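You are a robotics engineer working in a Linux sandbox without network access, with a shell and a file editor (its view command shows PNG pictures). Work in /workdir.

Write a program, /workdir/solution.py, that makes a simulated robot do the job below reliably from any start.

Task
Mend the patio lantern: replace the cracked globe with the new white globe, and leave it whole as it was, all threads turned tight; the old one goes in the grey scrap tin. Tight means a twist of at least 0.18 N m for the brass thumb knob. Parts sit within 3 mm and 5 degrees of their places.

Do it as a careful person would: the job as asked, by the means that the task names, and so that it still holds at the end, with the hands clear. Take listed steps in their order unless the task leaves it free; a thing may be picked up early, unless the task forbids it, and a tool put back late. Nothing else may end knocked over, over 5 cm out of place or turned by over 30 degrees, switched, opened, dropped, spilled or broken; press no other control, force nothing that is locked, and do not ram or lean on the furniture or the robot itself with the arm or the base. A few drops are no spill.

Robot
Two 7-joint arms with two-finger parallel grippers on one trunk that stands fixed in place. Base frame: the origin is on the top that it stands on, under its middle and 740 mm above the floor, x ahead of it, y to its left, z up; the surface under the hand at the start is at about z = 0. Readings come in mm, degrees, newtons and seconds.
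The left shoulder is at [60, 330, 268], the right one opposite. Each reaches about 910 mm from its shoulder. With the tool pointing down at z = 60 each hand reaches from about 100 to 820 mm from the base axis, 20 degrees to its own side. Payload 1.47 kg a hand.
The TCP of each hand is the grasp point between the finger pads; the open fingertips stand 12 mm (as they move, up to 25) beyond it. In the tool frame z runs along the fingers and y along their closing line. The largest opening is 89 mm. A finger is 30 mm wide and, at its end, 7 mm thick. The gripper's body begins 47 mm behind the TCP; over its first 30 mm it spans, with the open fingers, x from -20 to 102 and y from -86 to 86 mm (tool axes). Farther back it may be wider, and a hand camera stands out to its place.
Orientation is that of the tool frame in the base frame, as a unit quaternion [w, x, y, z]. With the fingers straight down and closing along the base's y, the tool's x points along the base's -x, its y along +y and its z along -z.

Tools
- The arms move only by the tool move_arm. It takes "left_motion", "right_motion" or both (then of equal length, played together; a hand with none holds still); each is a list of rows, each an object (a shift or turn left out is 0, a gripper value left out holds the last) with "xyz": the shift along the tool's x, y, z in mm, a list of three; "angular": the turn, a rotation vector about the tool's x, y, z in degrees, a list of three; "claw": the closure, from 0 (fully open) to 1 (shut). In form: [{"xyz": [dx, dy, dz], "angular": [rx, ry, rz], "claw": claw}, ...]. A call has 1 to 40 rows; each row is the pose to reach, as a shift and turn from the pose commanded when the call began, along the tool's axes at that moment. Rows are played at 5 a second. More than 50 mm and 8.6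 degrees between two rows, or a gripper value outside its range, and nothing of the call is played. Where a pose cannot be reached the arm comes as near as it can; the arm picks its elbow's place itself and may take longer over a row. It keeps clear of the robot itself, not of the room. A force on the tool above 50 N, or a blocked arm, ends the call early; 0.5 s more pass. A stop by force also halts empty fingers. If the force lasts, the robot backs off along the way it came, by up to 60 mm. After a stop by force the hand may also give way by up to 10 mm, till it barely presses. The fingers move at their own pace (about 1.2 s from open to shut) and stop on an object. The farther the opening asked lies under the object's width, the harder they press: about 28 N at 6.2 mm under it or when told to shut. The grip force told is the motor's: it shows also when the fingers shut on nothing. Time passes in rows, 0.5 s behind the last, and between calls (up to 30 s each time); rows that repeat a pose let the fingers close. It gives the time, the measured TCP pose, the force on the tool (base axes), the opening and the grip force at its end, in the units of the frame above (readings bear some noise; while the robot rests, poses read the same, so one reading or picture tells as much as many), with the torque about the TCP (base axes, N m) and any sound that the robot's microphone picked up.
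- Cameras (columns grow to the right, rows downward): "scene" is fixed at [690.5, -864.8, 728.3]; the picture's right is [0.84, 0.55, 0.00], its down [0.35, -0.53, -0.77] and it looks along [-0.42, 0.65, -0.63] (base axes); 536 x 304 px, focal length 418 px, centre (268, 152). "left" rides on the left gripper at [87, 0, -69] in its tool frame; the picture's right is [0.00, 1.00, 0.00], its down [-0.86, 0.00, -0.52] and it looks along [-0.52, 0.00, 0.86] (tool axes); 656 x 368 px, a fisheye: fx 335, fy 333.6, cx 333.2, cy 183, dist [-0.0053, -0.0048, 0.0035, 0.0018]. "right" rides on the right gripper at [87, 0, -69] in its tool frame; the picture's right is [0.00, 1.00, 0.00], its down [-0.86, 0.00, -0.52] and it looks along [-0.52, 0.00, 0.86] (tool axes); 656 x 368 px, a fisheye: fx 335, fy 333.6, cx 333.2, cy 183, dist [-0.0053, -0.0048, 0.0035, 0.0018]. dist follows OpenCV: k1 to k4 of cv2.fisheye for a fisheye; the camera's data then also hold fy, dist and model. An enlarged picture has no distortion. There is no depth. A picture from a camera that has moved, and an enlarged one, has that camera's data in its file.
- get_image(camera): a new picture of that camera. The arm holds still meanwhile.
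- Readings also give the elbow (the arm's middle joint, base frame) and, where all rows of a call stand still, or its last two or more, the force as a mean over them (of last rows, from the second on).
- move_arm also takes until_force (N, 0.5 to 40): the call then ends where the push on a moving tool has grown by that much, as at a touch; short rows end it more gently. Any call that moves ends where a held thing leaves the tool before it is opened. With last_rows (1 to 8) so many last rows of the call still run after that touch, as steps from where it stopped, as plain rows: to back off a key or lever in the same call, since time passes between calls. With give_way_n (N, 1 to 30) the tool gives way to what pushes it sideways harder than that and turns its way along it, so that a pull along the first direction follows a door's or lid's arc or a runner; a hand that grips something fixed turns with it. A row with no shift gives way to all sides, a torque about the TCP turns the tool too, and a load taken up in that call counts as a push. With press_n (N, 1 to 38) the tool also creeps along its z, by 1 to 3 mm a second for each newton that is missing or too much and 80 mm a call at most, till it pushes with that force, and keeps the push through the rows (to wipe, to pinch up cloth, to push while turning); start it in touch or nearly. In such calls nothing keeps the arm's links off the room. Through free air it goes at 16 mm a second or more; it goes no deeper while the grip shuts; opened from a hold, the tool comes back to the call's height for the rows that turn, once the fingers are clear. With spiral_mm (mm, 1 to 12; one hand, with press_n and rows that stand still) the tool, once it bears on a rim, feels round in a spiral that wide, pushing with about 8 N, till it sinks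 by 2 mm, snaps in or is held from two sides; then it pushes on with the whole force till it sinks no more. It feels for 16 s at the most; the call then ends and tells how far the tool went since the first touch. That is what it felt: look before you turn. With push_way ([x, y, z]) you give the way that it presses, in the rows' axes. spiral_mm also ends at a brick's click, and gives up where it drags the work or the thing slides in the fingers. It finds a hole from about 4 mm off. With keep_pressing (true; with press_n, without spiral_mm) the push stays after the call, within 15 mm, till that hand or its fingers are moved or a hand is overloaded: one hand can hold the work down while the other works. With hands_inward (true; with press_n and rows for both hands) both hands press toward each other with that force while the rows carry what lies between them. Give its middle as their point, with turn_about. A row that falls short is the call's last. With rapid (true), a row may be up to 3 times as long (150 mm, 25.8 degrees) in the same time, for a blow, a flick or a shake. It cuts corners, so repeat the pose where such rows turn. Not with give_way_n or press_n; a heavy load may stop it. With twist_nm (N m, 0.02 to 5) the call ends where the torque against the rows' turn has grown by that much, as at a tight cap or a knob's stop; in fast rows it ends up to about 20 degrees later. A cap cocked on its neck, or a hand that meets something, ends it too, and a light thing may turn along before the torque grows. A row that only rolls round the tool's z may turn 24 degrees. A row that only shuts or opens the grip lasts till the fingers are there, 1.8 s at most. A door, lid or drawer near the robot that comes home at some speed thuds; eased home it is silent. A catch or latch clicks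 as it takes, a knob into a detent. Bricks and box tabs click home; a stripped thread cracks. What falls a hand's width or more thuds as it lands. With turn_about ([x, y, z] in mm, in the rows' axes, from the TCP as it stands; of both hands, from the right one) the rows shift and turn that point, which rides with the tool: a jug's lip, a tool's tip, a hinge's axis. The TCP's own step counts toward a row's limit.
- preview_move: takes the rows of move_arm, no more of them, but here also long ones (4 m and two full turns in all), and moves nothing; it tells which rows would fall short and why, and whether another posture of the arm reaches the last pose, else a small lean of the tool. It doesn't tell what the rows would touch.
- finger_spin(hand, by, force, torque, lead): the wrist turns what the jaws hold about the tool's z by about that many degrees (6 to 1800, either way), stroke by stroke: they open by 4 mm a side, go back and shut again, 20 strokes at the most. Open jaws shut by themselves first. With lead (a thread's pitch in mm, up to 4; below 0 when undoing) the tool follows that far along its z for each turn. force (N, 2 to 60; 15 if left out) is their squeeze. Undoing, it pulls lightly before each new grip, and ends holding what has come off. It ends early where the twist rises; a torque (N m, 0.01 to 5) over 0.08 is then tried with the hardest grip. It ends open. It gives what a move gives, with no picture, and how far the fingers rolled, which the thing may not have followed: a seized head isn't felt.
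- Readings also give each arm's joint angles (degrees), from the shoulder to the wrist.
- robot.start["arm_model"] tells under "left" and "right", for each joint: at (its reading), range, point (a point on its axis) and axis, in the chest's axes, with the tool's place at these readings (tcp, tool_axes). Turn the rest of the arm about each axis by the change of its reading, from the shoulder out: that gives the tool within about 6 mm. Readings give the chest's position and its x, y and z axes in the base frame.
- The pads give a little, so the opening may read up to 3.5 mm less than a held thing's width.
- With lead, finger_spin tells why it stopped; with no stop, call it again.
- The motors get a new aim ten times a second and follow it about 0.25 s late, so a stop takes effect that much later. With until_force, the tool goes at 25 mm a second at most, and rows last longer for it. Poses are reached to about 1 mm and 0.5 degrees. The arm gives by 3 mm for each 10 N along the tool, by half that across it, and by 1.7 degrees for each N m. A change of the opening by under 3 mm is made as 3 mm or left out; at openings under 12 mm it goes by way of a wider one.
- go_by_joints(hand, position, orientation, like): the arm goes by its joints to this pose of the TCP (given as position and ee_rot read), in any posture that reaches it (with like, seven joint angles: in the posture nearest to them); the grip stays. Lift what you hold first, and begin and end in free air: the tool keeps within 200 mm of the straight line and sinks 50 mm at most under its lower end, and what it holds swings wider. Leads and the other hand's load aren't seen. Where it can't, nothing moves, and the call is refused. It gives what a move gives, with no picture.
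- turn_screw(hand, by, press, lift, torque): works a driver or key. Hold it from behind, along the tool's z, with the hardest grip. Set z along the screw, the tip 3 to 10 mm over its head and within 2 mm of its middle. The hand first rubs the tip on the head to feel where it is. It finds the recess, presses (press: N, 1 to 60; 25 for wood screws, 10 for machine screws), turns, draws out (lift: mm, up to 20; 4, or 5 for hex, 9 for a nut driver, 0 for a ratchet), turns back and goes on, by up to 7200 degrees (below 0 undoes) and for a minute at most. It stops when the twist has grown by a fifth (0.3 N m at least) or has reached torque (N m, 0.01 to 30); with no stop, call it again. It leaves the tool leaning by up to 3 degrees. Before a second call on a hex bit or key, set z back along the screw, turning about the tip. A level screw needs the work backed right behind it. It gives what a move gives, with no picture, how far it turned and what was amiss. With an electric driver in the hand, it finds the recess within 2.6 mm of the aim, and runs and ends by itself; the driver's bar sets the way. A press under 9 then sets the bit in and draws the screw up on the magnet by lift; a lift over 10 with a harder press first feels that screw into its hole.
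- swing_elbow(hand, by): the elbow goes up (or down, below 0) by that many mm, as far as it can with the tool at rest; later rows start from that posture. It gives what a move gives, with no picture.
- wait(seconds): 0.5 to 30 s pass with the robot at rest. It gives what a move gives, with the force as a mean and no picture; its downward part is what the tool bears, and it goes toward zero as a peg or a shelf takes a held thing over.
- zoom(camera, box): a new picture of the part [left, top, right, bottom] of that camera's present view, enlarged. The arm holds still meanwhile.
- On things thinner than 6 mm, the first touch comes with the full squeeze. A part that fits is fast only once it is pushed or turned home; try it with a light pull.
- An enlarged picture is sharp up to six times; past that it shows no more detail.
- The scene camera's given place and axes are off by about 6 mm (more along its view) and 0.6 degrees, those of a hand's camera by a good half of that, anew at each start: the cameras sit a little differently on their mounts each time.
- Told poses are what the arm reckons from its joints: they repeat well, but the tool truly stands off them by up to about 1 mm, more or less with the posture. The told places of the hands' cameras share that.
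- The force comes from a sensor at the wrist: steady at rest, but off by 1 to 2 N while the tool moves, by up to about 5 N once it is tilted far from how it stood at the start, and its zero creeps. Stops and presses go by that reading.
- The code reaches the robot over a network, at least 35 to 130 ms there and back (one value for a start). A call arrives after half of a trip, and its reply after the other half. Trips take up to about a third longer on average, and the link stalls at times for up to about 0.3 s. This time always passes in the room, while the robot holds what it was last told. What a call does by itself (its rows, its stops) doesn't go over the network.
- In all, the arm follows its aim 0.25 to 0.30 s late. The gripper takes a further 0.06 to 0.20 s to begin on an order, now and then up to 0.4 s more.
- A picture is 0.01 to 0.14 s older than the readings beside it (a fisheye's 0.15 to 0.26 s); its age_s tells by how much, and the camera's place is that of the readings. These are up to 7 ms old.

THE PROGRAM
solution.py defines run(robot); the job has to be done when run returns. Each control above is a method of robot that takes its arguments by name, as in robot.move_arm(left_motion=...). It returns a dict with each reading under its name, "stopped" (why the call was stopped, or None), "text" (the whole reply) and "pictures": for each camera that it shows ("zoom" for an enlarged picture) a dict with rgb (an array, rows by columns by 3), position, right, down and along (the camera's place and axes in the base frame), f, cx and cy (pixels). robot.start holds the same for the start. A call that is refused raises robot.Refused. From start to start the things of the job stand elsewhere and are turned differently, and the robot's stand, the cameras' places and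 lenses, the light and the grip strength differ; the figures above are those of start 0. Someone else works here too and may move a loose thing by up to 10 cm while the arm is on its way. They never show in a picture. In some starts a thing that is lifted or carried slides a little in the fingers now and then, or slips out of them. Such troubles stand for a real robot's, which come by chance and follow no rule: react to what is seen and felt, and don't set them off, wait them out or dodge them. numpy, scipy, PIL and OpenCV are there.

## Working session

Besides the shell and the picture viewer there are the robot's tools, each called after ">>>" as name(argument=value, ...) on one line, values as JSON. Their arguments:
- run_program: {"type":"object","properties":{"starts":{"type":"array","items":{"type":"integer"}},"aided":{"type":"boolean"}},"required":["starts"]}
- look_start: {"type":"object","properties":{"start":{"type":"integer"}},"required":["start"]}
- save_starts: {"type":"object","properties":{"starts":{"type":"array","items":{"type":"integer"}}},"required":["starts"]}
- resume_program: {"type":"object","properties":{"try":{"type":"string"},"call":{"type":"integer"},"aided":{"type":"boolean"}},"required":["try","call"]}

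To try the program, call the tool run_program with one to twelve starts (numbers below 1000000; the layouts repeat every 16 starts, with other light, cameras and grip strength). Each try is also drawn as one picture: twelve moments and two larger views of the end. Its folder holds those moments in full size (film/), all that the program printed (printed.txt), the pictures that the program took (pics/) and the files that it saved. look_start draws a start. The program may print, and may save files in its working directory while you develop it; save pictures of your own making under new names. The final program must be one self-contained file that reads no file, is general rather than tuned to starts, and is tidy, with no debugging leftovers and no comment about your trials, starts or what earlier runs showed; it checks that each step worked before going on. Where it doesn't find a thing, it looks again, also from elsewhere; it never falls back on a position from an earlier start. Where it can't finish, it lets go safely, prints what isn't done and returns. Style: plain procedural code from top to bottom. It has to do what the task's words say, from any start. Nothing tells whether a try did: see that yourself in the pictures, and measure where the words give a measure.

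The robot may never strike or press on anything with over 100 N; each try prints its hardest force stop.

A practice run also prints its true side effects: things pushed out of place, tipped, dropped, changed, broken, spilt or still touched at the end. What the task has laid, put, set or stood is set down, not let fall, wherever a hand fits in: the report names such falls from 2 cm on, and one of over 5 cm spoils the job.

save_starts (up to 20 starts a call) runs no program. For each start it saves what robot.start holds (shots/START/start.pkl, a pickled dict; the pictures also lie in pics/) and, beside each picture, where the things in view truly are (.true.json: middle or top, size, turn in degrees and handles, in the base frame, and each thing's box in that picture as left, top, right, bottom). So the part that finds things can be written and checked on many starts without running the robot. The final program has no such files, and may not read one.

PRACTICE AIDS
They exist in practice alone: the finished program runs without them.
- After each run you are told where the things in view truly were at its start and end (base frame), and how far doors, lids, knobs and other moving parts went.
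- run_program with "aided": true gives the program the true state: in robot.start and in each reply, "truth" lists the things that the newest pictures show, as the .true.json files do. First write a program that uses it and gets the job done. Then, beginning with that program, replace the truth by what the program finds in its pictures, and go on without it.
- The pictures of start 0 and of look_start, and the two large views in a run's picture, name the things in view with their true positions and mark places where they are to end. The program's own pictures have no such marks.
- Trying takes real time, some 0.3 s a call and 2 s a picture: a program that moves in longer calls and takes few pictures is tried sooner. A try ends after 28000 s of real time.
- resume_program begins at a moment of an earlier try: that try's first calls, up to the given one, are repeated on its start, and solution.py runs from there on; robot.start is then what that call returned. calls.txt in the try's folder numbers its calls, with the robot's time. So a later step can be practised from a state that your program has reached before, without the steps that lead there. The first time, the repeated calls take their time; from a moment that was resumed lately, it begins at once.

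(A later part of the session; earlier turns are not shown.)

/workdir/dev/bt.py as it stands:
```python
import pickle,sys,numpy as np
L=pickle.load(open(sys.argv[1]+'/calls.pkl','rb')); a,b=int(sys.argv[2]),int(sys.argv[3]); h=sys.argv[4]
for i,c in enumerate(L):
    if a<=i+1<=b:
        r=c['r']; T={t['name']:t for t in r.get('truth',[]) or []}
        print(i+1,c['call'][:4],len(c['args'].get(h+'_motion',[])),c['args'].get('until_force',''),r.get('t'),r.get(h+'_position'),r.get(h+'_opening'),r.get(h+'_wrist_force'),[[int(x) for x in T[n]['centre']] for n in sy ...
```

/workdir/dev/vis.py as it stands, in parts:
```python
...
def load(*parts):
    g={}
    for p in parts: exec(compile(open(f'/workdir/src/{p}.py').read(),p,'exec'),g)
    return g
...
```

```bash
cd /workdir; sed -n '/lay_aside guard DONE/,$p' runs/061_start2130/log.txt | grep -v 'trying' | cut -c1-170 | head -24; python3 dev/bt.py runs/061_start2130 184 196 left | cut -c1-120; python3 - <<'EOF'
import pickle
L=pickle.load(open('/workdir/runs/061_start2130/calls.pkl','rb'))
for i in (185,186,191,192,193,200): r=L[i]['r']; print(i+1,L[i]['call'],r.get('left_position'),r.get('left_ee_rot'),r.get('left_joint angles'))
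EOF
```

```text
#177 t286 lay_aside guard DONE
#179 t290 measure True s0.90 [0.5 0.5] base err[0.4 -0.5 0.0] old globe err[0.4 -0.6 0.0]
#182 t296 settle [0.4 0.1 0.8]
#183 t298 grasp old globe p[462.7 279.7 119.8] F[-0.2 0.1 0.3] T0.00 w-15 op43.5
#186 t308 find_tin False s0.13 [746.7 41.5 0.0]
#186 t308 discard_globe RAISED Mishap('the tin is not where it was', 'tin')
#193 t318 find_tin True s0.72 [799.7 -22.5 0.0]
#193 t318 find_again tin DONE
#193 t318 route RAISED NoWay('there is no clear way for the arm')
#194 t327 route RAISED NoWay('there is no clear way for the arm')
#195 t329 route RAISED NoWay('there is no clear way for the arm')
#196 t331 route RAISED NoWay('there is no clear way for the arm')
#197 t333 route RAISED NoWay('there is no clear way for the arm')
#198 t335 route RAISED NoWay('there is no clear way for the arm')
#199 t337 route RAISED NoWay('there is no clear way for the arm')
#200 t338 route RAISED NoWay('there is no clear way for the arm')
#201 t340 route RAISED NoWay('there is no clear way for the arm')
stopped: there is no clear way for the arm. Not done: put the cracked globe in the tin; put on the new globe; put on the guard; put on the hood; tighten the knob
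#205 t346 measure_grip grip[-20.9 0.0 73.1] old globe err[0.2 -1.5 -0.2] tilt 0.4/0
#208 t352 lower old globe -0.1/0.0 p[630.1 89.1 75.7] F[0.2 0.0 0.7] T0.00 w-46 op43.5
#211 t354 measure True s0.89 [-0.5 1.0] old globe err[-0.2 -1.2 0.0]
#211 t354 put_down True tilt 20 w-46
184 move 23 6 303.5 [462.3, 279.4, 233.3] 43.5 [0.3, -0.1, -0.5] []
185 move 16  308.4 [741.2, 43.1, 120.2] 43.5 [-0.5, -0.1, -0.7] []
186 get_ 0  None None None None []
187 move 2  309.6 [741.1, 43.2, 120.7] 43.5 [-0.4, 0.0, -0.7] []
188 move 7  312.4 [658.0, 5.2, 259.3] 43.5 [-0.6, -0.2, -0.5] []
189 get_ 0  None None None None []
190 move 7  315.2 [658.8, 77.9, 258.9] 43.5 [-0.2, -0.1, -0.7] []
191 get_ 0  None None None None []
192 move 7  318.2 [710.5, 129.0, 259.0] 43.5 [-0.4, -0.1, -0.7] []
193 get_ 0  None None None None []
194 move 2  327.4 [710.4, 128.9, 258.8] 43.5 [-0.5, -0.1, -0.8] []
195 move 2  329.2 [710.4, 128.9, 258.8] 43.5 [-0.5, 0.0, -0.8] []
196 move 2  331.0 [710.4, 128.9, 258.8] 43.5 [-0.5, -0.2, -0.8] []
186 get_image None None None
187 move_arm [741.1, 43.2, 120.7] [0.033, 0.966, -0.195, 0.169] [29.0, 46.8, -8.9, 73.5, 9.2, 40.5, -4.9]
192 move_arm [710.5, 129.0, 259.0] [0.096, 0.817, -0.551, 0.144] [12.9, 33.3, -1.2, 70.3, 18.8, 66.0, -62.1]
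193 get_image None None None
194 move_arm [710.4, 128.9, 258.8] [0.096, 0.817, -0.551, 0.144] [13.0, 33.3, -1.3, 70.3, 18.7, 65.9, -62.1]
201 move_arm [710.4, 128.9, 258.8] [0.096, 0.817, -0.551, 0.144] [13.0, 33.3, -1.3, 70.3, 18.7, 65.9, -62.1]
```

```bash
cd /workdir; ls; wc -l src/*.py; cat src/z_run.py
```

```text
bak
dev
pics
runs
shots
solution.py
src
start0
   15 src/a_head.py
   41 src/b_shapes.py
   81 src/c_geom.py
  241 src/d_fit.py
   93 src/e_survey.py
   85 src/f_kin.py
  189 src/g_motion.py
  246 src/h_plan.py
   67 src/i_survey.py
  324 src/j_handle.py
  113 src/k_knob.py
  168 src/l_recover.py
  148 src/m_right.py
  113 src/z_run.py
 1924 total

# ---------------------------------------------------------------- the job


def fetch(job, name, goal):
    """Pick up a part so that it can be stood at a goal, by way of a free spot if one hold does not serve both places.

    Gives the arm and its rotation at the goal. Only the worker acts at the lantern.
    """
    if job.active.holds:
        return job.active, best_grip(job, [job.active], name, goal)[2][0]
    foot = job.parts[name][1]
    givers, takers = ([job.worker] if place[2] > 30 else job.arms for place in (foot, goal))
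    cost, arm, (first, second) = best_grip(job, [job.worker], name, foot, goal)
    if cost > FAIR and name.endswith("globe"):
        relays = [(best_grip(job, givers, name, foot, spot), best_grip(job, takers, name, spot, goal), spot)
                  for spot in free_spots(job, name, foot, goal)]
        give, take, spot = min(relays, key=lambda relay: relay[0][0] + relay[1][0])
        if give[0] + take[0] < cost - 2:
            take_turn(job, give[1])
            pick(job, give[1], name, give[2][0])
            set_down(job, give[1], spot, give[2][1])
            _, arm, (first, second) = take
    take_turn(job, arm)
    pick(job, arm, name, first)
    return arm, second


def lay_aside(job, name):
    """Take a part off the lantern and stand it on a free spot."""
    arm, base = job.worker, job.parts["base"][1]
    if name == "knob" and job.risen is not None:
        unscrew(job, arm)
    elif name in parts_on_lantern(job):
        foot = job.parts[name][1]
        spots = free_spots(job, name, base)[:10]
        costs = [best_grip(job, [arm], name, foot, spot)[0] + apart(spot, base) / 100 for spot in spots]
        fetch(job, name, spots[np.argmin(costs)])
    if arm.holds:
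        put_down(job, arm)


def discard_globe(job):
    """Stand the cracked globe in the tin."""
    if job.active.holds or not in_tin(job, middle_of(job.parts["old globe"])):
        arm, rot = fetch(job, "old globe", job.tin[1] + UP * TIN_FLOOR)
        travel(job, arm, *carrying_pose(arm, job.tin[1] + UP * 46, rot))
        if not find_tin(job, [look(job, arm)], 20, 0.7, [held_body(job, arm)]):
            raise Mishap("the tin is not where it was", "tin")
        set_down(job, arm, job.tin[1] + UP * TIN_FLOOR, rot)


def put_on(job, last):
    """Seat a part on the lantern, and first any below it that had to come off again."""
    for name in STACK[:STACK.index(last) + 1]:
        if not is_seated(job, name):
            arm, rot = fetch(job, name, job.parts["base"][1] + UP * PARTS[name][1])
            stack(job, arm, rot)
            release(job, arm)
            if not find_on_lantern(job, arm, name) or not is_seated(job, name):
                raise Mishap("the %s is not on its seat" % name, name)


def put_on_knob(job):
    arm = job.worker
    if job.risen is None:
        put_on(job, "hood")
        fetch(job, "knob", job.parts["base"][1] + UP * POST_TOP)
        stack(job, arm, tool_down(azimuth_of(arm, job.parts["base"][1]) + free_swing(job, arm)[1]))
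        job.risen = THREAD
    screw_on(job, arm)
    if not find_on_lantern(job, arm, "knob") or not is_seated(job, "knob"):
        if job.risen is not None:
            unscrew(job, arm)
        raise Mishap("the knob jammed before it was down", "knob")


def withdraw(job, arm):
    """Stand down whatever is in the hand and move clear of the things."""
    with suppress(Mishap, Failure):
        back_off(job, arm)
        if arm.holds:
            put_down(job, arm)
    with suppress(Mishap):
        if arm.holds:
            move(job, arm, arm.aim * [1, 1, 0], mm=4, until_force=3)
            release(job, arm)
        rest(job, arm)


def run(robot):
    job = SimpleNamespace(robot=robot, now=dict(robot.start), active=None, risen=0.0,
                          arms=[make_arm(hand, robot.start) for hand in ("left", "right")])
    steps = [("locate the lantern", calibrate),
             ("unscrew the knob", lay_aside, "knob"),
             ("take off the hood", lay_aside, "hood"),
             ("take off the guard", lay_aside, "guard"),
             ("put the cracked globe in the tin", discard_globe),
             ("put on the new globe", put_on, "new globe"),
             ("put on the guard", put_on, "guard"),
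             ("put on the hood", put_on, "hood"),
             ("tighten the knob", put_on_knob)]
    try:
        survey(job)
        job.active = job.worker = choose_worker(job)
        while steps:
            attempt(job, *steps[0][1:])
            steps.pop(0)
        print("done: the lantern is whole with its new globe, and the cracked one is in the tin")
    except Exception as trouble:    # whatever it is, the hand still has to let go safely
        print("stopped: %s. Not done: %s" % (trouble, "; ".join(step[0] for step in steps)))
    if job.active:
        withdraw(job, job.active)
```

```bash
cd /workdir; cat src/h_plan.py src/j_handle.py
```

```text
# ---------------------------------------------------------------- keeping clear

MARGIN = 25.0
WRISTS = np.arange(-135.0, 136.0, 15.0)    # turns of the camera away from the arm's own direction
FAIR = 4.0                                 # a pose that costs less needs no second thought
BLOCKED = 18.0                             # and one that costs more is not tried


def bulk(shape):
    """Radius and height of the cylinder round a shape."""
    return np.vstack(SECTIONS[shape]).max(0)


def middle_of(body):
    shape, foot, axis = body
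    return foot + axis * bulk(shape)[1] / 2


def reversed_body(body):
    shape, foot, axis = body
    return shape, foot + axis * bulk(shape)[1], -axis


def resting_body(shape, place, axis):
    """The body with this axis that has its middle over a place and its lowest point as high as that."""
    radii, heights = np.vstack(SECTIONS[shape]).T
    lowest = (heights * axis[2] - radii * np.hypot(*axis[:2])).min()
    return shape, place - axis * [1, 1, 0] * heights.max() / 2 - UP * lowest, axis


def outside(*excess):
    """Signed distance to a block, from how far points lie beyond its faces."""
    excess = np.stack(excess, -1)
    return np.linalg.norm(np.maximum(excess, 0), axis=-1) + np.minimum(excess.max(-1), 0)


def cylinder_gap(points, foot, axis, radius, height):
    z = (points - foot) @ axis
    r = np.sqrt(np.maximum(((points - foot) ** 2).sum(-1) - z * z, 0.0))
    return outside(r - radius, abs(z - height / 2) - height / 2)


def ball_gap(points, centres, radii):
    return (np.linalg.norm(points[..., None, :] - centres, axis=-1) - radii).min(-1)


def thing_gap(job, points, skip=()):
    """Distance from points to the nearest thing on the table, or to the robot's feet and mast."""
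    gaps = [cylinder_gap(points, foot, axis, *bulk(shape))
            for name, (shape, foot, axis) in job.parts.items() if name not in skip]
    gaps += [cylinder_gap(points, arm.points[1] * [1, 1, 0], UP, 62, 230) for arm in job.arms]
    gaps.append(cylinder_gap(points, np.zeros(3), UP, 62, 130))
    gaps.append(cylinder_gap(points, np.array([-15.0, 0, 100]), unit(np.array([-135.0, 0, 650])), 32, 700))
    if job.tin and "tin" not in skip:
        _, foot, way = job.tin
        local = (points - foot + 10 * UP) @ turn([0, 0, heading(way)])
        gaps.append(outside(*np.moveaxis(abs(local) - TIN, -1, 0)))
    if job.leaflet:
        foot, yaw = job.leaflet
        x, y, z = np.moveaxis((points - foot) @ turn([0, 0, yaw]), -1, 0)
        front, back, top = 0.5 * z - 0.866 * (y + 96), y + 0.147 * z - 96, z - 265
        gaps.append(outside(abs(x) - 210, np.maximum.reduce([front, back, top])) - 8)
    return np.min(gaps, axis=0)


def beyond(hull, points):
    """How far points lie outside a convex hull on the table."""
    return (points[..., :2] @ hull.equations[:, :2].T + hull.equations[:, 2]).max(-1)


def load_balls(arm):
    """Points round both ends of the held part, in the tool frame, with radius 0."""
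    if not arm.holds:
        return np.zeros((0, 4))
    shape, foot, axis = arm.grip
    radius, height = bulk(shape)
    points = foot + np.array(ring(radius, 0, height))[::2] @ frame_of(axis).T
    return np.column_stack([points, np.zeros(len(points))])


def posture_cost(job, arm, joints, opening, skip, load):
    """For postures: how near each comes to anything, to a joint's end, or to a straight elbow or wrist. 0 is best."""
    _, _, tcp, rot = forward(arm, joints)
    links, link_radii = link_balls(arm, joints)
    local = np.vstack([load, hand_balls(opening)])
    hand = tcp[:, None] + local[:, :3] @ rot.transpose(0, 2, 1)
    centres, radii = np.hstack([hand, links[:, 6:]]), np.append(local[:, 3], link_radii[6:])

    other = next(a for a in job.arms if a is not arm)
    other_links, other_radii = link_balls(other, reading(job, other, "joint angles")[None])
    other_hand = hand_balls(89.0)
    other_centres = np.vstack([other_links[0], other.aim + other_hand[:, :3] @ other.aim_rot.T])
    to_other = ball_gap(centres, other_centres, np.append(other_radii, other_hand[:, 3]))
    # The load and the fingers may come lower than the rest.
    to_table = centres[..., 2] + np.repeat([5, 40, 0], [len(load), 8, len(radii) - len(load) - 8])
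    gap = np.min([thing_gap(job, centres, skip), to_other, to_table, -beyond(job.room, centres)], axis=0)
    own = ball_gap(hand, links[:, None, :7], link_radii[:7]) - local[:, 3]
    gap = np.minimum((gap - radii).min(1), own.min(1))

    slack = np.minimum(joints - arm.limits[:, 0], arm.limits[:, 1] - joints).min(1)
    excess = [(MARGIN - gap) / 10, (10 - slack) / 5,
              (65 - joints[:, 3]) / 20, (abs(joints[:, 4]) - 90) / 10, (15 - joints[:, 5]) / 5]
    return (np.maximum(excess, 0) ** 2).sum(0)


def pose_cost(job, arm, tcp, rot, opening, skip=(), load=np.zeros((0, 4))):
    """The cost of an array of poses in their natural postures. Those near one at which the arm has balked cost more."""
    shape = tcp.shape[:-1]
    joints, miss = natural_joints(arm, tcp.reshape(-1, 3), np.broadcast_to(rot, shape + (3, 3)).reshape(-1, 3, 3))
    swung = np.maximum(abs(joints[:, 2]) - 30, 0) / 15
    cost = (posture_cost(job, arm, joints, opening, skip, load) + (miss / 2) ** 2 + swung ** 2).reshape(shape)
    for place, way in arm.balks:
        cost += 3 * np.exp(-(np.linalg.norm(tcp - place, axis=-1) / 60) ** 2 - 8 * (3 - (rot * way).sum((-1, -2))))
    return cost


def azimuth_of(arm, point):
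    return heading(point - arm.points[1])


def reach_to(arm, point):
    return apart(point, arm.points[1])


def cheapest_way(cost, start, end):
    """The cheapest chain of neighbouring cells from start to end."""
    total = np.full(cost.shape, np.inf)
    total[start] = 0.0
    for _ in range(2 * sum(cost.shape)):
        total = np.minimum(total, minimum_filter(total, 3, mode="nearest") + cost)
    way = [end]
    while way[-1] != start:
        corner = np.maximum(np.array(way[-1]) - 1, 0)
        around = total[tuple(slice(low, cell + 2) for low, cell in zip(corner, way[-1]))]
        way.append(tuple(corner + np.unravel_index(around.argmin(), around.shape)))
    return tuple(np.array(way[::-1]).T)


def route_through(job, arm, corners, tcp, rot, opening):
    """The cost and poses of the best way through corners (azimuth, radius, wrist, tilt); it may rise, sink and bend."""
    steps = [corners[0]]
    for a, b in zip(corners, corners[1:]):
        length = np.hypot(np.radians(b[0] - a[0]) * max(a[1], b[1]), b[1] - a[1])
        steps += [*np.linspace(a, b, int(max(length / 30, *abs(b - a)[2:] / 12)) + 3)[1:]]
    azimuth, radius, wrist, tilt = np.array(steps).T[..., None, None]
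    bends = np.arange(-3, 4)[:, None] * min(4.0 * len(steps), 50.0)
    bulge = np.sin(np.linspace(0, np.pi, len(steps)))[:, None, None]
    load = load_balls(arm)
    clearance = TIN[2] + 10 if arm.holds == "old globe" else 22
    floor = min(arm.aim[2], tcp[2], (clearance - load[:, :3] @ rot[2]).max() if arm.holds else np.inf)
    heights = np.unique([*np.arange(floor, 520, 25.0), arm.aim[2], tcp[2]])
    places = arm.points[1] * [1, 1, 0] + level(azimuth) * (radius + bends * bulge)[..., None] + UP * heights[:, None]
    rots = tool_down(azimuth + wrist, tilt)
    cost = pose_cost(job, arm, places, rots, opening, [arm.holds], load) + 0.02 + 0.0004 * abs(bends)
    cost += 0.0008 * heights if arm.holds else 0.01 * np.maximum(115 - heights, 0)
    first, last = np.searchsorted(heights, [arm.aim[2], tcp[2]])
    way = cheapest_way(cost, (0, 3, first), (len(steps) - 1, 3, last))

    points = np.vstack([arm.aim, places[way], tcp])
    points = (points[:-2] + 4 * points[1:-1] + points[2:]) / 6
    poses = [(arm.aim, arm.aim_rot), *zip(points[1:-1], rots[way[0][1:-1], 0, 0]), (tcp, rot)]
    return float(cost[way].sum()), [pose for a, b in zip(poses, poses[1:]) for pose in line(a, b, 45.0)]


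def route(job, arm, tcp, rot, opening):
    """Poses that lead round the shoulder to a pose, clear of things: low with a load, else above all loose parts."""
    first, last = (np.array([azimuth_of(arm, p), reach_to(arm, p), wrap(yaw_of(r) - azimuth_of(arm, p)), tilt_of(r)])
                   for p, r in ((arm.aim, arm.aim_rot), (tcp, rot)))
    plans = [[first, last]]
    if max(first[3], last[3]) > 10:    # with the tool upright on the way
        plans.append([first, first * [1, 1, 1, 0], last * [1, 1, 1, 0], last])
    if arm.holds and abs(first[2] - last[2]) > 30:    # turning at the lower end
        low, high = (first, last) if arm.aim[2] < tcp[2] else (last, first)
        plans.append([first, np.append(low[:2], high[2:]), last])
    _, poses = min((route_through(job, arm, corners, tcp, rot, opening) for corners in plans), key=lambda way: way[0])
    tcps, rots = map(np.array, zip((arm.aim, arm.aim_rot), *poses))
    cost = pose_cost(job, arm, tcps, rots, opening, [arm.holds], load_balls(arm))
    if cost.max() > max(BLOCKED, cost[0] + FAIR):
        raise NoWay("there is no clear way for the arm")
    return poses


def parts_on_lantern(job):
    return [name for name, (_, foot, _) in job.parts.items()
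            if apart(foot, job.parts["base"][1]) < ON_POST and all(arm.holds != name for arm in job.arms)]


def slant_of(arm):
    """The tool's tilt at which the held part is upright."""
    return np.degrees(np.arctan2(arm.grip[2][0], -arm.grip[2][2]))


def stances(job, arm, name, foot):
    """For each tilt that the part allows: the cost and best rotation to hold it standing at foot and to lift it."""
    width, height, depth, tilts = GRIPS[PARTS[name][0]]
    skip, rise = [name, "tin"] if foot[2] > 2 else [name], 60.0
    if foot[2] > 30:
        skip, rise = parts_on_lantern(job) + [name], POST_TOP + 12 - foot[2]
    if arm.holds:
        tilts = [slant_of(arm)]
    tilts = np.array(tilts, float)[:, None]
    rots = tool_down(azimuth_of(arm, foot) + WRISTS, tilts)
    tcps = foot + UP * (height + np.array([0, rise])[:, None, None, None]) - depth * rots[..., 2]
    cost = pose_cost(job, arm, tcps, rots, min(width + 30, 89), skip).sum(0) + (WRISTS / 150) ** 2 + (tilts / 40) ** 2
    return cost.min(1), rots[np.arange(len(rots)), cost.argmin(1)]


def best_grip(job, arms, name, *feet):
    """The cheapest way for one of the arms to hold a part at all these places: cost, arm and rotations."""
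    choices = []
    for arm in arms:
        costs, rots = zip(*(stances(job, arm, name, foot) for foot in feet))
        k = np.sum(costs, axis=0).argmin()
        choices.append((float(np.sum(costs, axis=0)[k]), arm, [r[k] for r in rots]))
    return min(choices, key=lambda choice: choice[0])


def free_swing(job, arm):
    """The widest range of WRISTS through which the hand can turn the knob, and the cost there."""
    foot = job.parts["base"][1]
    tcps = foot + UP * np.array([168.0, 185.0])[:, None, None] + np.zeros((len(WRISTS), 3))
    cost = pose_cost(job, arm, tcps, tool_down(azimuth_of(arm, foot) + WRISTS), 45.0, parts_on_lantern(job)).max(0)
    low = high = (cost + (WRISTS / 150) ** 2).argmin()
    free = np.append(cost < cost[low] + 1.0, False)
    while free[low - 1]:
        low -= 1
    while free[high + 1]:
        high += 1
    return WRISTS[low], WRISTS[high], float(cost[low:high + 1].min())


def free_spots(job, name, *near):
    """Places on the table where a part can stand well apart from the rest, the handiest first."""
    spots = np.dstack([GRID, np.zeros(GRID.shape[:2])])[::4, ::4][job.table[::4, ::4]]
    gap = thing_gap(job, spots + UP * 20, [name]) - bulk(PARTS[name][0])[0]
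    way = sum(apart(spots, point) for point in near) / len(near)
    reach = reach_to(job.worker, spots)
    order = np.argsort(way + 6 * np.maximum(60 - gap, 0) + 20 * np.maximum(abs(reach - 450) - 175, 0))
    chosen = []
    for spot in spots[order][gap[order] > 30]:
        if len(chosen) < 20 and all(np.linalg.norm(spot - other) > 50 for other in chosen):
            chosen.append(spot)
    if not chosen:
        raise Failure("there is no free spot for the " + name)
    return chosen

# ---------------------------------------------------------------- locating parts from close by

SEEN = 0.62    # the least score of an outline that is really there


def sound_rows(job, arm, poses, opening):
    """How many of the poses the arm can follow before its own choice of posture gets it into trouble."""
    joints = [reading(job, arm, "joint angles")[None]]
    for tcp, rot in poses:
        joints.append(follow(arm, joints[-1], tcp[None], rot[None], 4)[0])
    joints = np.vstack(joints[1:])
    drift, natural = drift_of(arm, joints)
    cost, least = (posture_cost(job, arm, j, opening, [arm.holds], load_balls(arm)) for j in (joints, natural))
    return int(np.append((drift > 140) | (drift > 25) & (cost > least + 1), True).argmax())


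def travel(job, arm, tcp, rot, opening=None):
    """Go to a pose through free air, and keep the elbow up."""
    width = opening or float(reading(job, arm, "opening"))
    poses = route(job, arm, tcp, rot, width) + [(tcp, rot)]
    while poses:
        count = sound_rows(job, arm, poses, width)
        if count < min(3, len(poses)):
            straighten(job, arm)
            count = max(sound_rows(job, arm, poses, width), 3)
        play(job, arm, poses[:count], opening)
        check_held(job, arm)
        if np.linalg.norm(reading(job, arm, "position") - poses[:count][-1][0]) > 15:
            raise Mishap("the arm was stopped on its way", "base")
        poses = poses[count:]
    if drift_of(arm, reading(job, arm, "joint angles")[None])[0][0] > 70:
        straighten(job, arm)
        check_held(job, arm)


def rest(job, arm):
    pose = lookout_pose(arm, *LOOKOUTS[-1])
    if np.linalg.norm(arm.aim - pose[0]) > 30:
        travel(job, arm, *pose)


def take_turn(job, arm):
    """Make room for an arm."""
    if job.active is not arm:
        rest(job, job.active)
    job.active = arm


def held_body(job, arm):
    shape, foot, axis = arm.grip
    tcp, rot = pose_of(job, arm)
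    return shape, tcp + rot @ foot, rot @ axis


def check_held(job, arm):
    if arm.holds and reading(job, arm, "opening") < arm.width - 5:
        name, job.parts[arm.holds], arm.holds = arm.holds, held_body(job, arm), None
        raise Mishap("the %s slipped out" % name, name)


def group_of(job, name):
    """The parts that stand together with this one, from the bottom up."""
    together = parts_on_lantern(job)
    return together if name in together else [name]


def bystanders(job, names):
    """The bodies of all other parts that are not in a hand."""
    return [body for name, body in job.parts.items() if name not in [*names, *(arm.holds for arm in job.arms)]]


def top_of(job, name):
    """The height of all that stands with a part."""
    return max(foot[2] + max(axis[2], 0) * bulk(shape)[1] + np.hypot(*axis[:2]) * bulk(shape)[0]
               for shape, foot, axis in (job.parts[other] for other in group_of(job, name)))


def height_over(job, name, rot, opening):
    """The height of the TCP at which the fingertips clear all that stands with a part."""
    return top_of(job, name) + 12 + tip_drop(rot, opening)


def measure(job, view, names, radius, cover=()):
    """Note where parts that stand together are, within a radius of their noted place. Tells whether they show."""
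    bodies = [job.parts[name] for name in names]
    others = [*cover, *bystanders(job, names)]
    shift, score = search([view], bodies, radius, 1.5, others)
    if score < SEEN:
        return False
    bodies, _, _ = fit_bodies([view], shifted(bodies, shift), [(2.0, 0.1, 0.05)] * len(bodies), others)
    for name, (shape, foot, _) in zip(names, bodies):
        job.parts[name] = shape, np.append(foot[:2], job.parts[name][1][2]), job.parts[name][2]
    return True


def fit_held_part(view, body, others):
    """Where a held part truly is. Unless it has clearly slid, its height tells how far off it is."""
    shape, foot, axis = body
    (steady,), (share,), _ = fit_bodies([view], [body], [(1.0, 0.2, 0.3)], others)
    starts = [body]
    if share < 0.8:
        sunk = [(shape, foot - UP * drop, axis) for drop in range(-8, 23, 2)]
        starts += [start for _, start in best_guesses([view], sunk, 6, 1.0, others)[:3]]
    slid_share, slid = best_free_fit([view], starts, others)
    ray, moved = slid[1] - view.at, slid[1] - foot
    aside = moved - ray * moved[2] / ray[2]
    if slid_share > max(share - 0.03, 0.5) and abs(moved[2]) > (2.7 if shape == "knob" else 1.3):
        return slid
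    if slid_share > share + 0.1:
        return slid if np.linalg.norm(aside) > 2.5 else (shape, foot + aside, axis)
    return steady


def measure_grip(job, arm, view, others=()):
    """Note how the held part sits in the fingers."""
    check_held(job, arm)
    shape, foot, axis = fit_held_part(view, held_body(job, arm), others)
    arm.grip = shape, (foot - view.tcp) @ view.rot, axis @ view.rot


def grip_pose(name, foot, rot):
    _, height, depth, _ = GRIPS[PARTS[name][0]]
    return foot + UP * height - depth * rot[:, 2]


def locate(job, arm, name, radius):
    """Take a close look at a part and all that stands with it."""
    names = group_of(job, name)
    if not measure(job, look_closely(job, arm, [job.parts[other] for other in names], radius), names, radius):
        raise Mishap("the %s is not where it was" % names[0], names[0], name)


def hover_over(job, arm, name, rot, opening):
    """Bring the open hand over a part, its fingertips above all that stands there, and locate the part."""
    for _ in range(3):
        foot = job.parts[name][1]
        travel(job, arm, np.append(grip_pose(name, foot, rot)[:2], height_over(job, name, rot, opening)), rot, opening)
        locate(job, arm, name, 16)
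        if np.linalg.norm(job.parts[name][1] - foot) < 8:
            return


def fit_mount(views, bodies):
    """From upright views of the whole lantern at several yaws: its bodies, and the change of the camera's mounting."""
    sights = [([search([view], shifted(bodies, UP * rise), 26, 2.0) for view in views], rise)
              for rise in range(-15, 16, 3)]
    found, rise = max(sights, key=lambda sight: sum(score for _, score in sight[0]))
    if min(score for _, score in found) < SEEN:
        raise Mishap("the lantern is not where it was", "base")
    # The lantern seems shifted by its own offset, and against that of the camera, which turns with the hand.
    terms = np.vstack([np.hstack([np.eye(2), -view.rot[:2, :2]]) for view in views])
    seems = np.concatenate([shift[:2] for shift, _ in found])
    x, y, *offset = np.linalg.solve(terms.T @ terms + np.diag([0, 0, 0.02, 0.02]), terms.T @ seems)
    rough = np.array([*offset, rise, 0, 0, 0])
    for view in views:
        remount(view, rough)
    bodies, share, fine = fit_bodies(views, shifted(bodies, [x, y, 0]), [(5, 0.1, 0.05)] * len(bodies), (), (3, 0.3))
    if share[-2:].min() < 0.5:
        raise Mishap("the lantern's outline does not fit its pictures")
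    return bodies, rough + fine


def calibrate(job):
    """Find the lantern exactly, and with it how the worker's camera truly sits."""
    arm, names, foot = job.worker, parts_on_lantern(job), job.parts["base"][1]
    bodies = [(PARTS[name][0], foot + UP * PARTS[name][1], UP) for name in names]
    low, high, _ = free_swing(job, arm)
    wrists = np.linspace(max(low, -110), min(high, 110), 3)
    over = foot + UP * 192 - level(azimuth_of(arm, foot)) * max(reach_to(arm, foot) - 675, 0)
    travel(job, arm, over + UP * 4, tool_down(azimuth_of(arm, foot) + wrists[0]), 89.0)
    views = []
    for wrist in wrists:
        roll(job, arm, wrist_of(arm) - wrist)
        settle(job, arm, over, tool_down(azimuth_of(arm, foot) + wrist), tries=1)
        views.append(look_closely(job, arm, bodies, 20))
    bodies, change = fit_mount(views, bodies)
    arm.mount = arm.mount + change
    for name, (shape, found, _) in zip(names, bodies):
        job.parts[name] = shape, np.append(found[:2], PARTS[name][1]), UP


# ---------------------------------------------------------------- picking up and putting down


def grasp(job, arm, name, width=None, askew=False):
    """Shut the fingers on a part and note how it sits. One that is taken askew may turn to any of its sides."""
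    set_fingers(job, arm, 0)
    shape, foot, axis = job.parts[name]
    arm.width = min(bulk(shape) * [2, 1]) if askew else width or GRIPS[shape][0]
    arm.askew, arm.leeway = askew, 8.0
    if not -4 <= reading(job, arm, "opening") - arm.width <= (np.inf if askew else 4):
        raise Mishap("the fingers missed the " + name, name)
    (tcp, rot), kept = pose_of(job, arm), [1, askew, 1]
    arm.holds, arm.grip = name, (shape, (foot - tcp) @ rot * kept, unit(axis @ rot * kept))


def release(job, arm):
    """Let go of what the hand holds and rise clear of it."""
    name, opening = arm.holds, min(max(arm.width, reading(job, arm, "opening")) + 24, 89)
    job.parts[name], arm.holds = held_body(job, arm), None
    set_fingers(job, arm, opening)
    move(job, arm, np.append(arm.aim[:2], height_over(job, name, arm.aim_rot, opening)), stay=1)


def lift(job, arm):
    """Raise the held part clear of the table or the post; one that sticks is let back."""
    name, start, height = arm.holds, arm.aim, held_body(job, arm)[1][2]
    clear = move(job, arm, start + UP * (POST_TOP + 10 - height if height > 30 else 25), mm=5, until_force=6)
    check_held(job, arm)
    if not clear:
        lower(job, arm, height)
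        release(job, arm)
        raise Mishap("the %s did not come free" % name, name)


def pick(job, arm, name, rot):
    opening = min(GRIPS[PARTS[name][0]][0] + 26, 89)
    hover_over(job, arm, name, rot, opening)
    tcp = grip_pose(name, job.parts[name][1], rot)
    if not move(job, arm, tcp + UP * 12, rot, mm=5, until_force=5):
        raise Mishap("the fingers met something over the " + name, "base", name)
    settle(job, arm, tcp, rot, tries=2)
    grasp(job, arm, name)
    lift(job, arm)


def carrying_pose(arm, foot, rot):
    """The pose, near rot, that has the held part upright with its foot there."""
    _, grip_foot, grip_axis = arm.grip
    rot = turn(np.degrees(np.cross(rot @ grip_axis, UP))) @ rot
    return foot - rot @ grip_foot, rot


def lower(job, arm, height):
    """Lower the held part till it touches, at most a little under a height. Gives the height of its foot."""
    down = arm.aim + UP * (height - held_body(job, arm)[1][2])
    if arm.aim[2] - down[2] < 12 or move(job, arm, down + UP * 6, mm=3, until_force=3):
        move(job, arm, down - UP * 4, mm=1.2, until_force=3)
    check_held(job, arm)
    return held_body(job, arm)[1][2]


def placing_pose(arm, spot, rot):
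    """The pose near rot in which the held part, upright if it nearly is, or a fingertip touches down at a spot."""
    shape, grip_foot, grip_axis = arm.grip
    if lean_of(rot @ grip_axis) < 30:
        rot = carrying_pose(arm, spot, rot)[1]
    tcp = resting_body(shape, spot, rot @ grip_axis)[1] - rot @ grip_foot
    return np.append(tcp[:2], max(tcp[2], spot[2] + tip_drop(rot, arm.width))), rot


def set_down(job, arm, spot, rot):
    """Set the held part down on the table or in the tin. Tells whether it stands upright."""
    name = arm.holds
    tcp, rot = placing_pose(arm, spot, rot)
    if np.linalg.norm(tcp + UP * 35 - arm.aim) > 25:
        travel(job, arm, tcp + UP * 35, rot)
    measure_grip(job, arm, look_closely(job, arm, [held_body(job, arm)], 10))
    tcp, rot = placing_pose(arm, spot, rot)
    settle(job, arm, tcp + UP * 25, rot, tries=1)
    height = (tcp + rot @ arm.grip[1])[2]
    if lower(job, arm, height) > height + arm.leeway:
        arm.leeway += 7    # it may hang lower in the fingers than it seems
        raise Mishap("the %s met something on its way down" % name)
    release(job, arm)
    shape, foot, axis = job.parts[name]
    if lean_of(axis) < 30:
        job.parts[name] = shape, np.append(foot[:2], spot[2]), UP
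        locate(job, arm, name, 8)
    return lean_of(axis) < 30


def resting_tilt(shape, slant):
    """The tool's tilt that stands a part held at this slant or else lays it down. The hood tips onto its foot."""
    stands = abs(slant - np.mean(SWING)) < 55
    return np.where(stands, slant, slant - np.sign(slant) * (70 if shape == "hood" else 90)), stands


def put_down(job, arm):
    """Set the held part on the handiest free spot, with room to take it up again. Tells whether it stands upright."""
    tilt, stands = resting_tilt(arm.grip[0], slant_of(arm))
    tilt = tilt_of(arm.aim_rot) if arm.askew else tilt
    tilts = [tilt] if stands or arm.askew or arm.holds == "hood" else [tilt, SWING[int(slant_of(arm) < 0)]]
    spots = np.array(free_spots(job, arm.holds, arm.aim, job.parts["base"][1]))
    yaws = azimuth_of(arm, spots)[:, None] + WRISTS
    rots = tool_down(yaws, np.array(tilts)[:, None, None, None])
    ahead, _, height = placing_pose(arm, np.zeros(3), tool_down(0.0, tilt))[0]
    tcps = spots[:, None] + level(yaws) * ahead + UP * (height + np.array([0, 50])[:, None, None, None])
    tcps = np.broadcast_to(tcps, (len(tilts), *tcps.shape))
    cost = pose_cost(job, arm, tcps, rots, min(arm.width + 30, 89), [arm.holds]).sum((0, 1))
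    cost += (WRISTS / 150) ** 2 + abs(WRISTS - wrist_of(arm)) / 150 + apart(spots, arm.aim)[:, None] / 120
    spot, wrist = np.unravel_index(cost.argmin(), cost.shape)
    return set_down(job, arm, spots[spot], rots[0, 0, spot, wrist])


def line_up(job, arm, rot, height, radius):
    """Look at the held part and the lantern together, and bring the part over its seat at that height."""
    names = group_of(job, "base")
    view = look_closely(job, arm, [held_body(job, arm), *(job.parts[name] for name in names)], 6)
    measure_grip(job, arm, view, [job.parts[name] for name in names])
    if not measure(job, view, names, radius, [held_body(job, arm)]):
        raise Mishap("the lantern is not where it was", "base")
    if arm.holds == "knob" and np.linalg.norm(arm.grip[1] - [0, 0, sum(GRIPS["knob"][1:3])]) > 2.5:
        raise Mishap("the knob has slid in the fingers", "knob")
    seat = job.parts["new globe" if arm.holds == "guard" else "base"][1]
    settle(job, arm, *carrying_pose(arm, np.append(seat[:2], height), rot))


def stack(job, arm, rot):
    """Lower the held part onto its seat on the lantern, without letting go."""
    name, (shape, seat) = arm.holds, PARTS[arm.holds]
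    seat = POST_TOP - 0.4 if name == "knob" else seat
    travel(job, arm, *carrying_pose(arm, job.parts["base"][1] + UP * (POST_TOP + 12), rot))
    line_up(job, arm, rot, ENTRY[shape], 16)
    for tried in range(5):
        if tried or ENTRY[shape] < POST_TOP:
            line_up(job, arm, rot, ENTRY[shape], 6)
        if tried > 1:
            settle(job, arm, arm.aim + 1.3 * level(120.0 * tried))
        if lower(job, arm, seat) < seat + 2.5:
            return
        move(job, arm, arm.aim + UP * (ENTRY[shape] + 4 - held_body(job, arm)[1][2]), mm=6)
    raise Mishap("the %s does not go onto its seat" % name, name)
```

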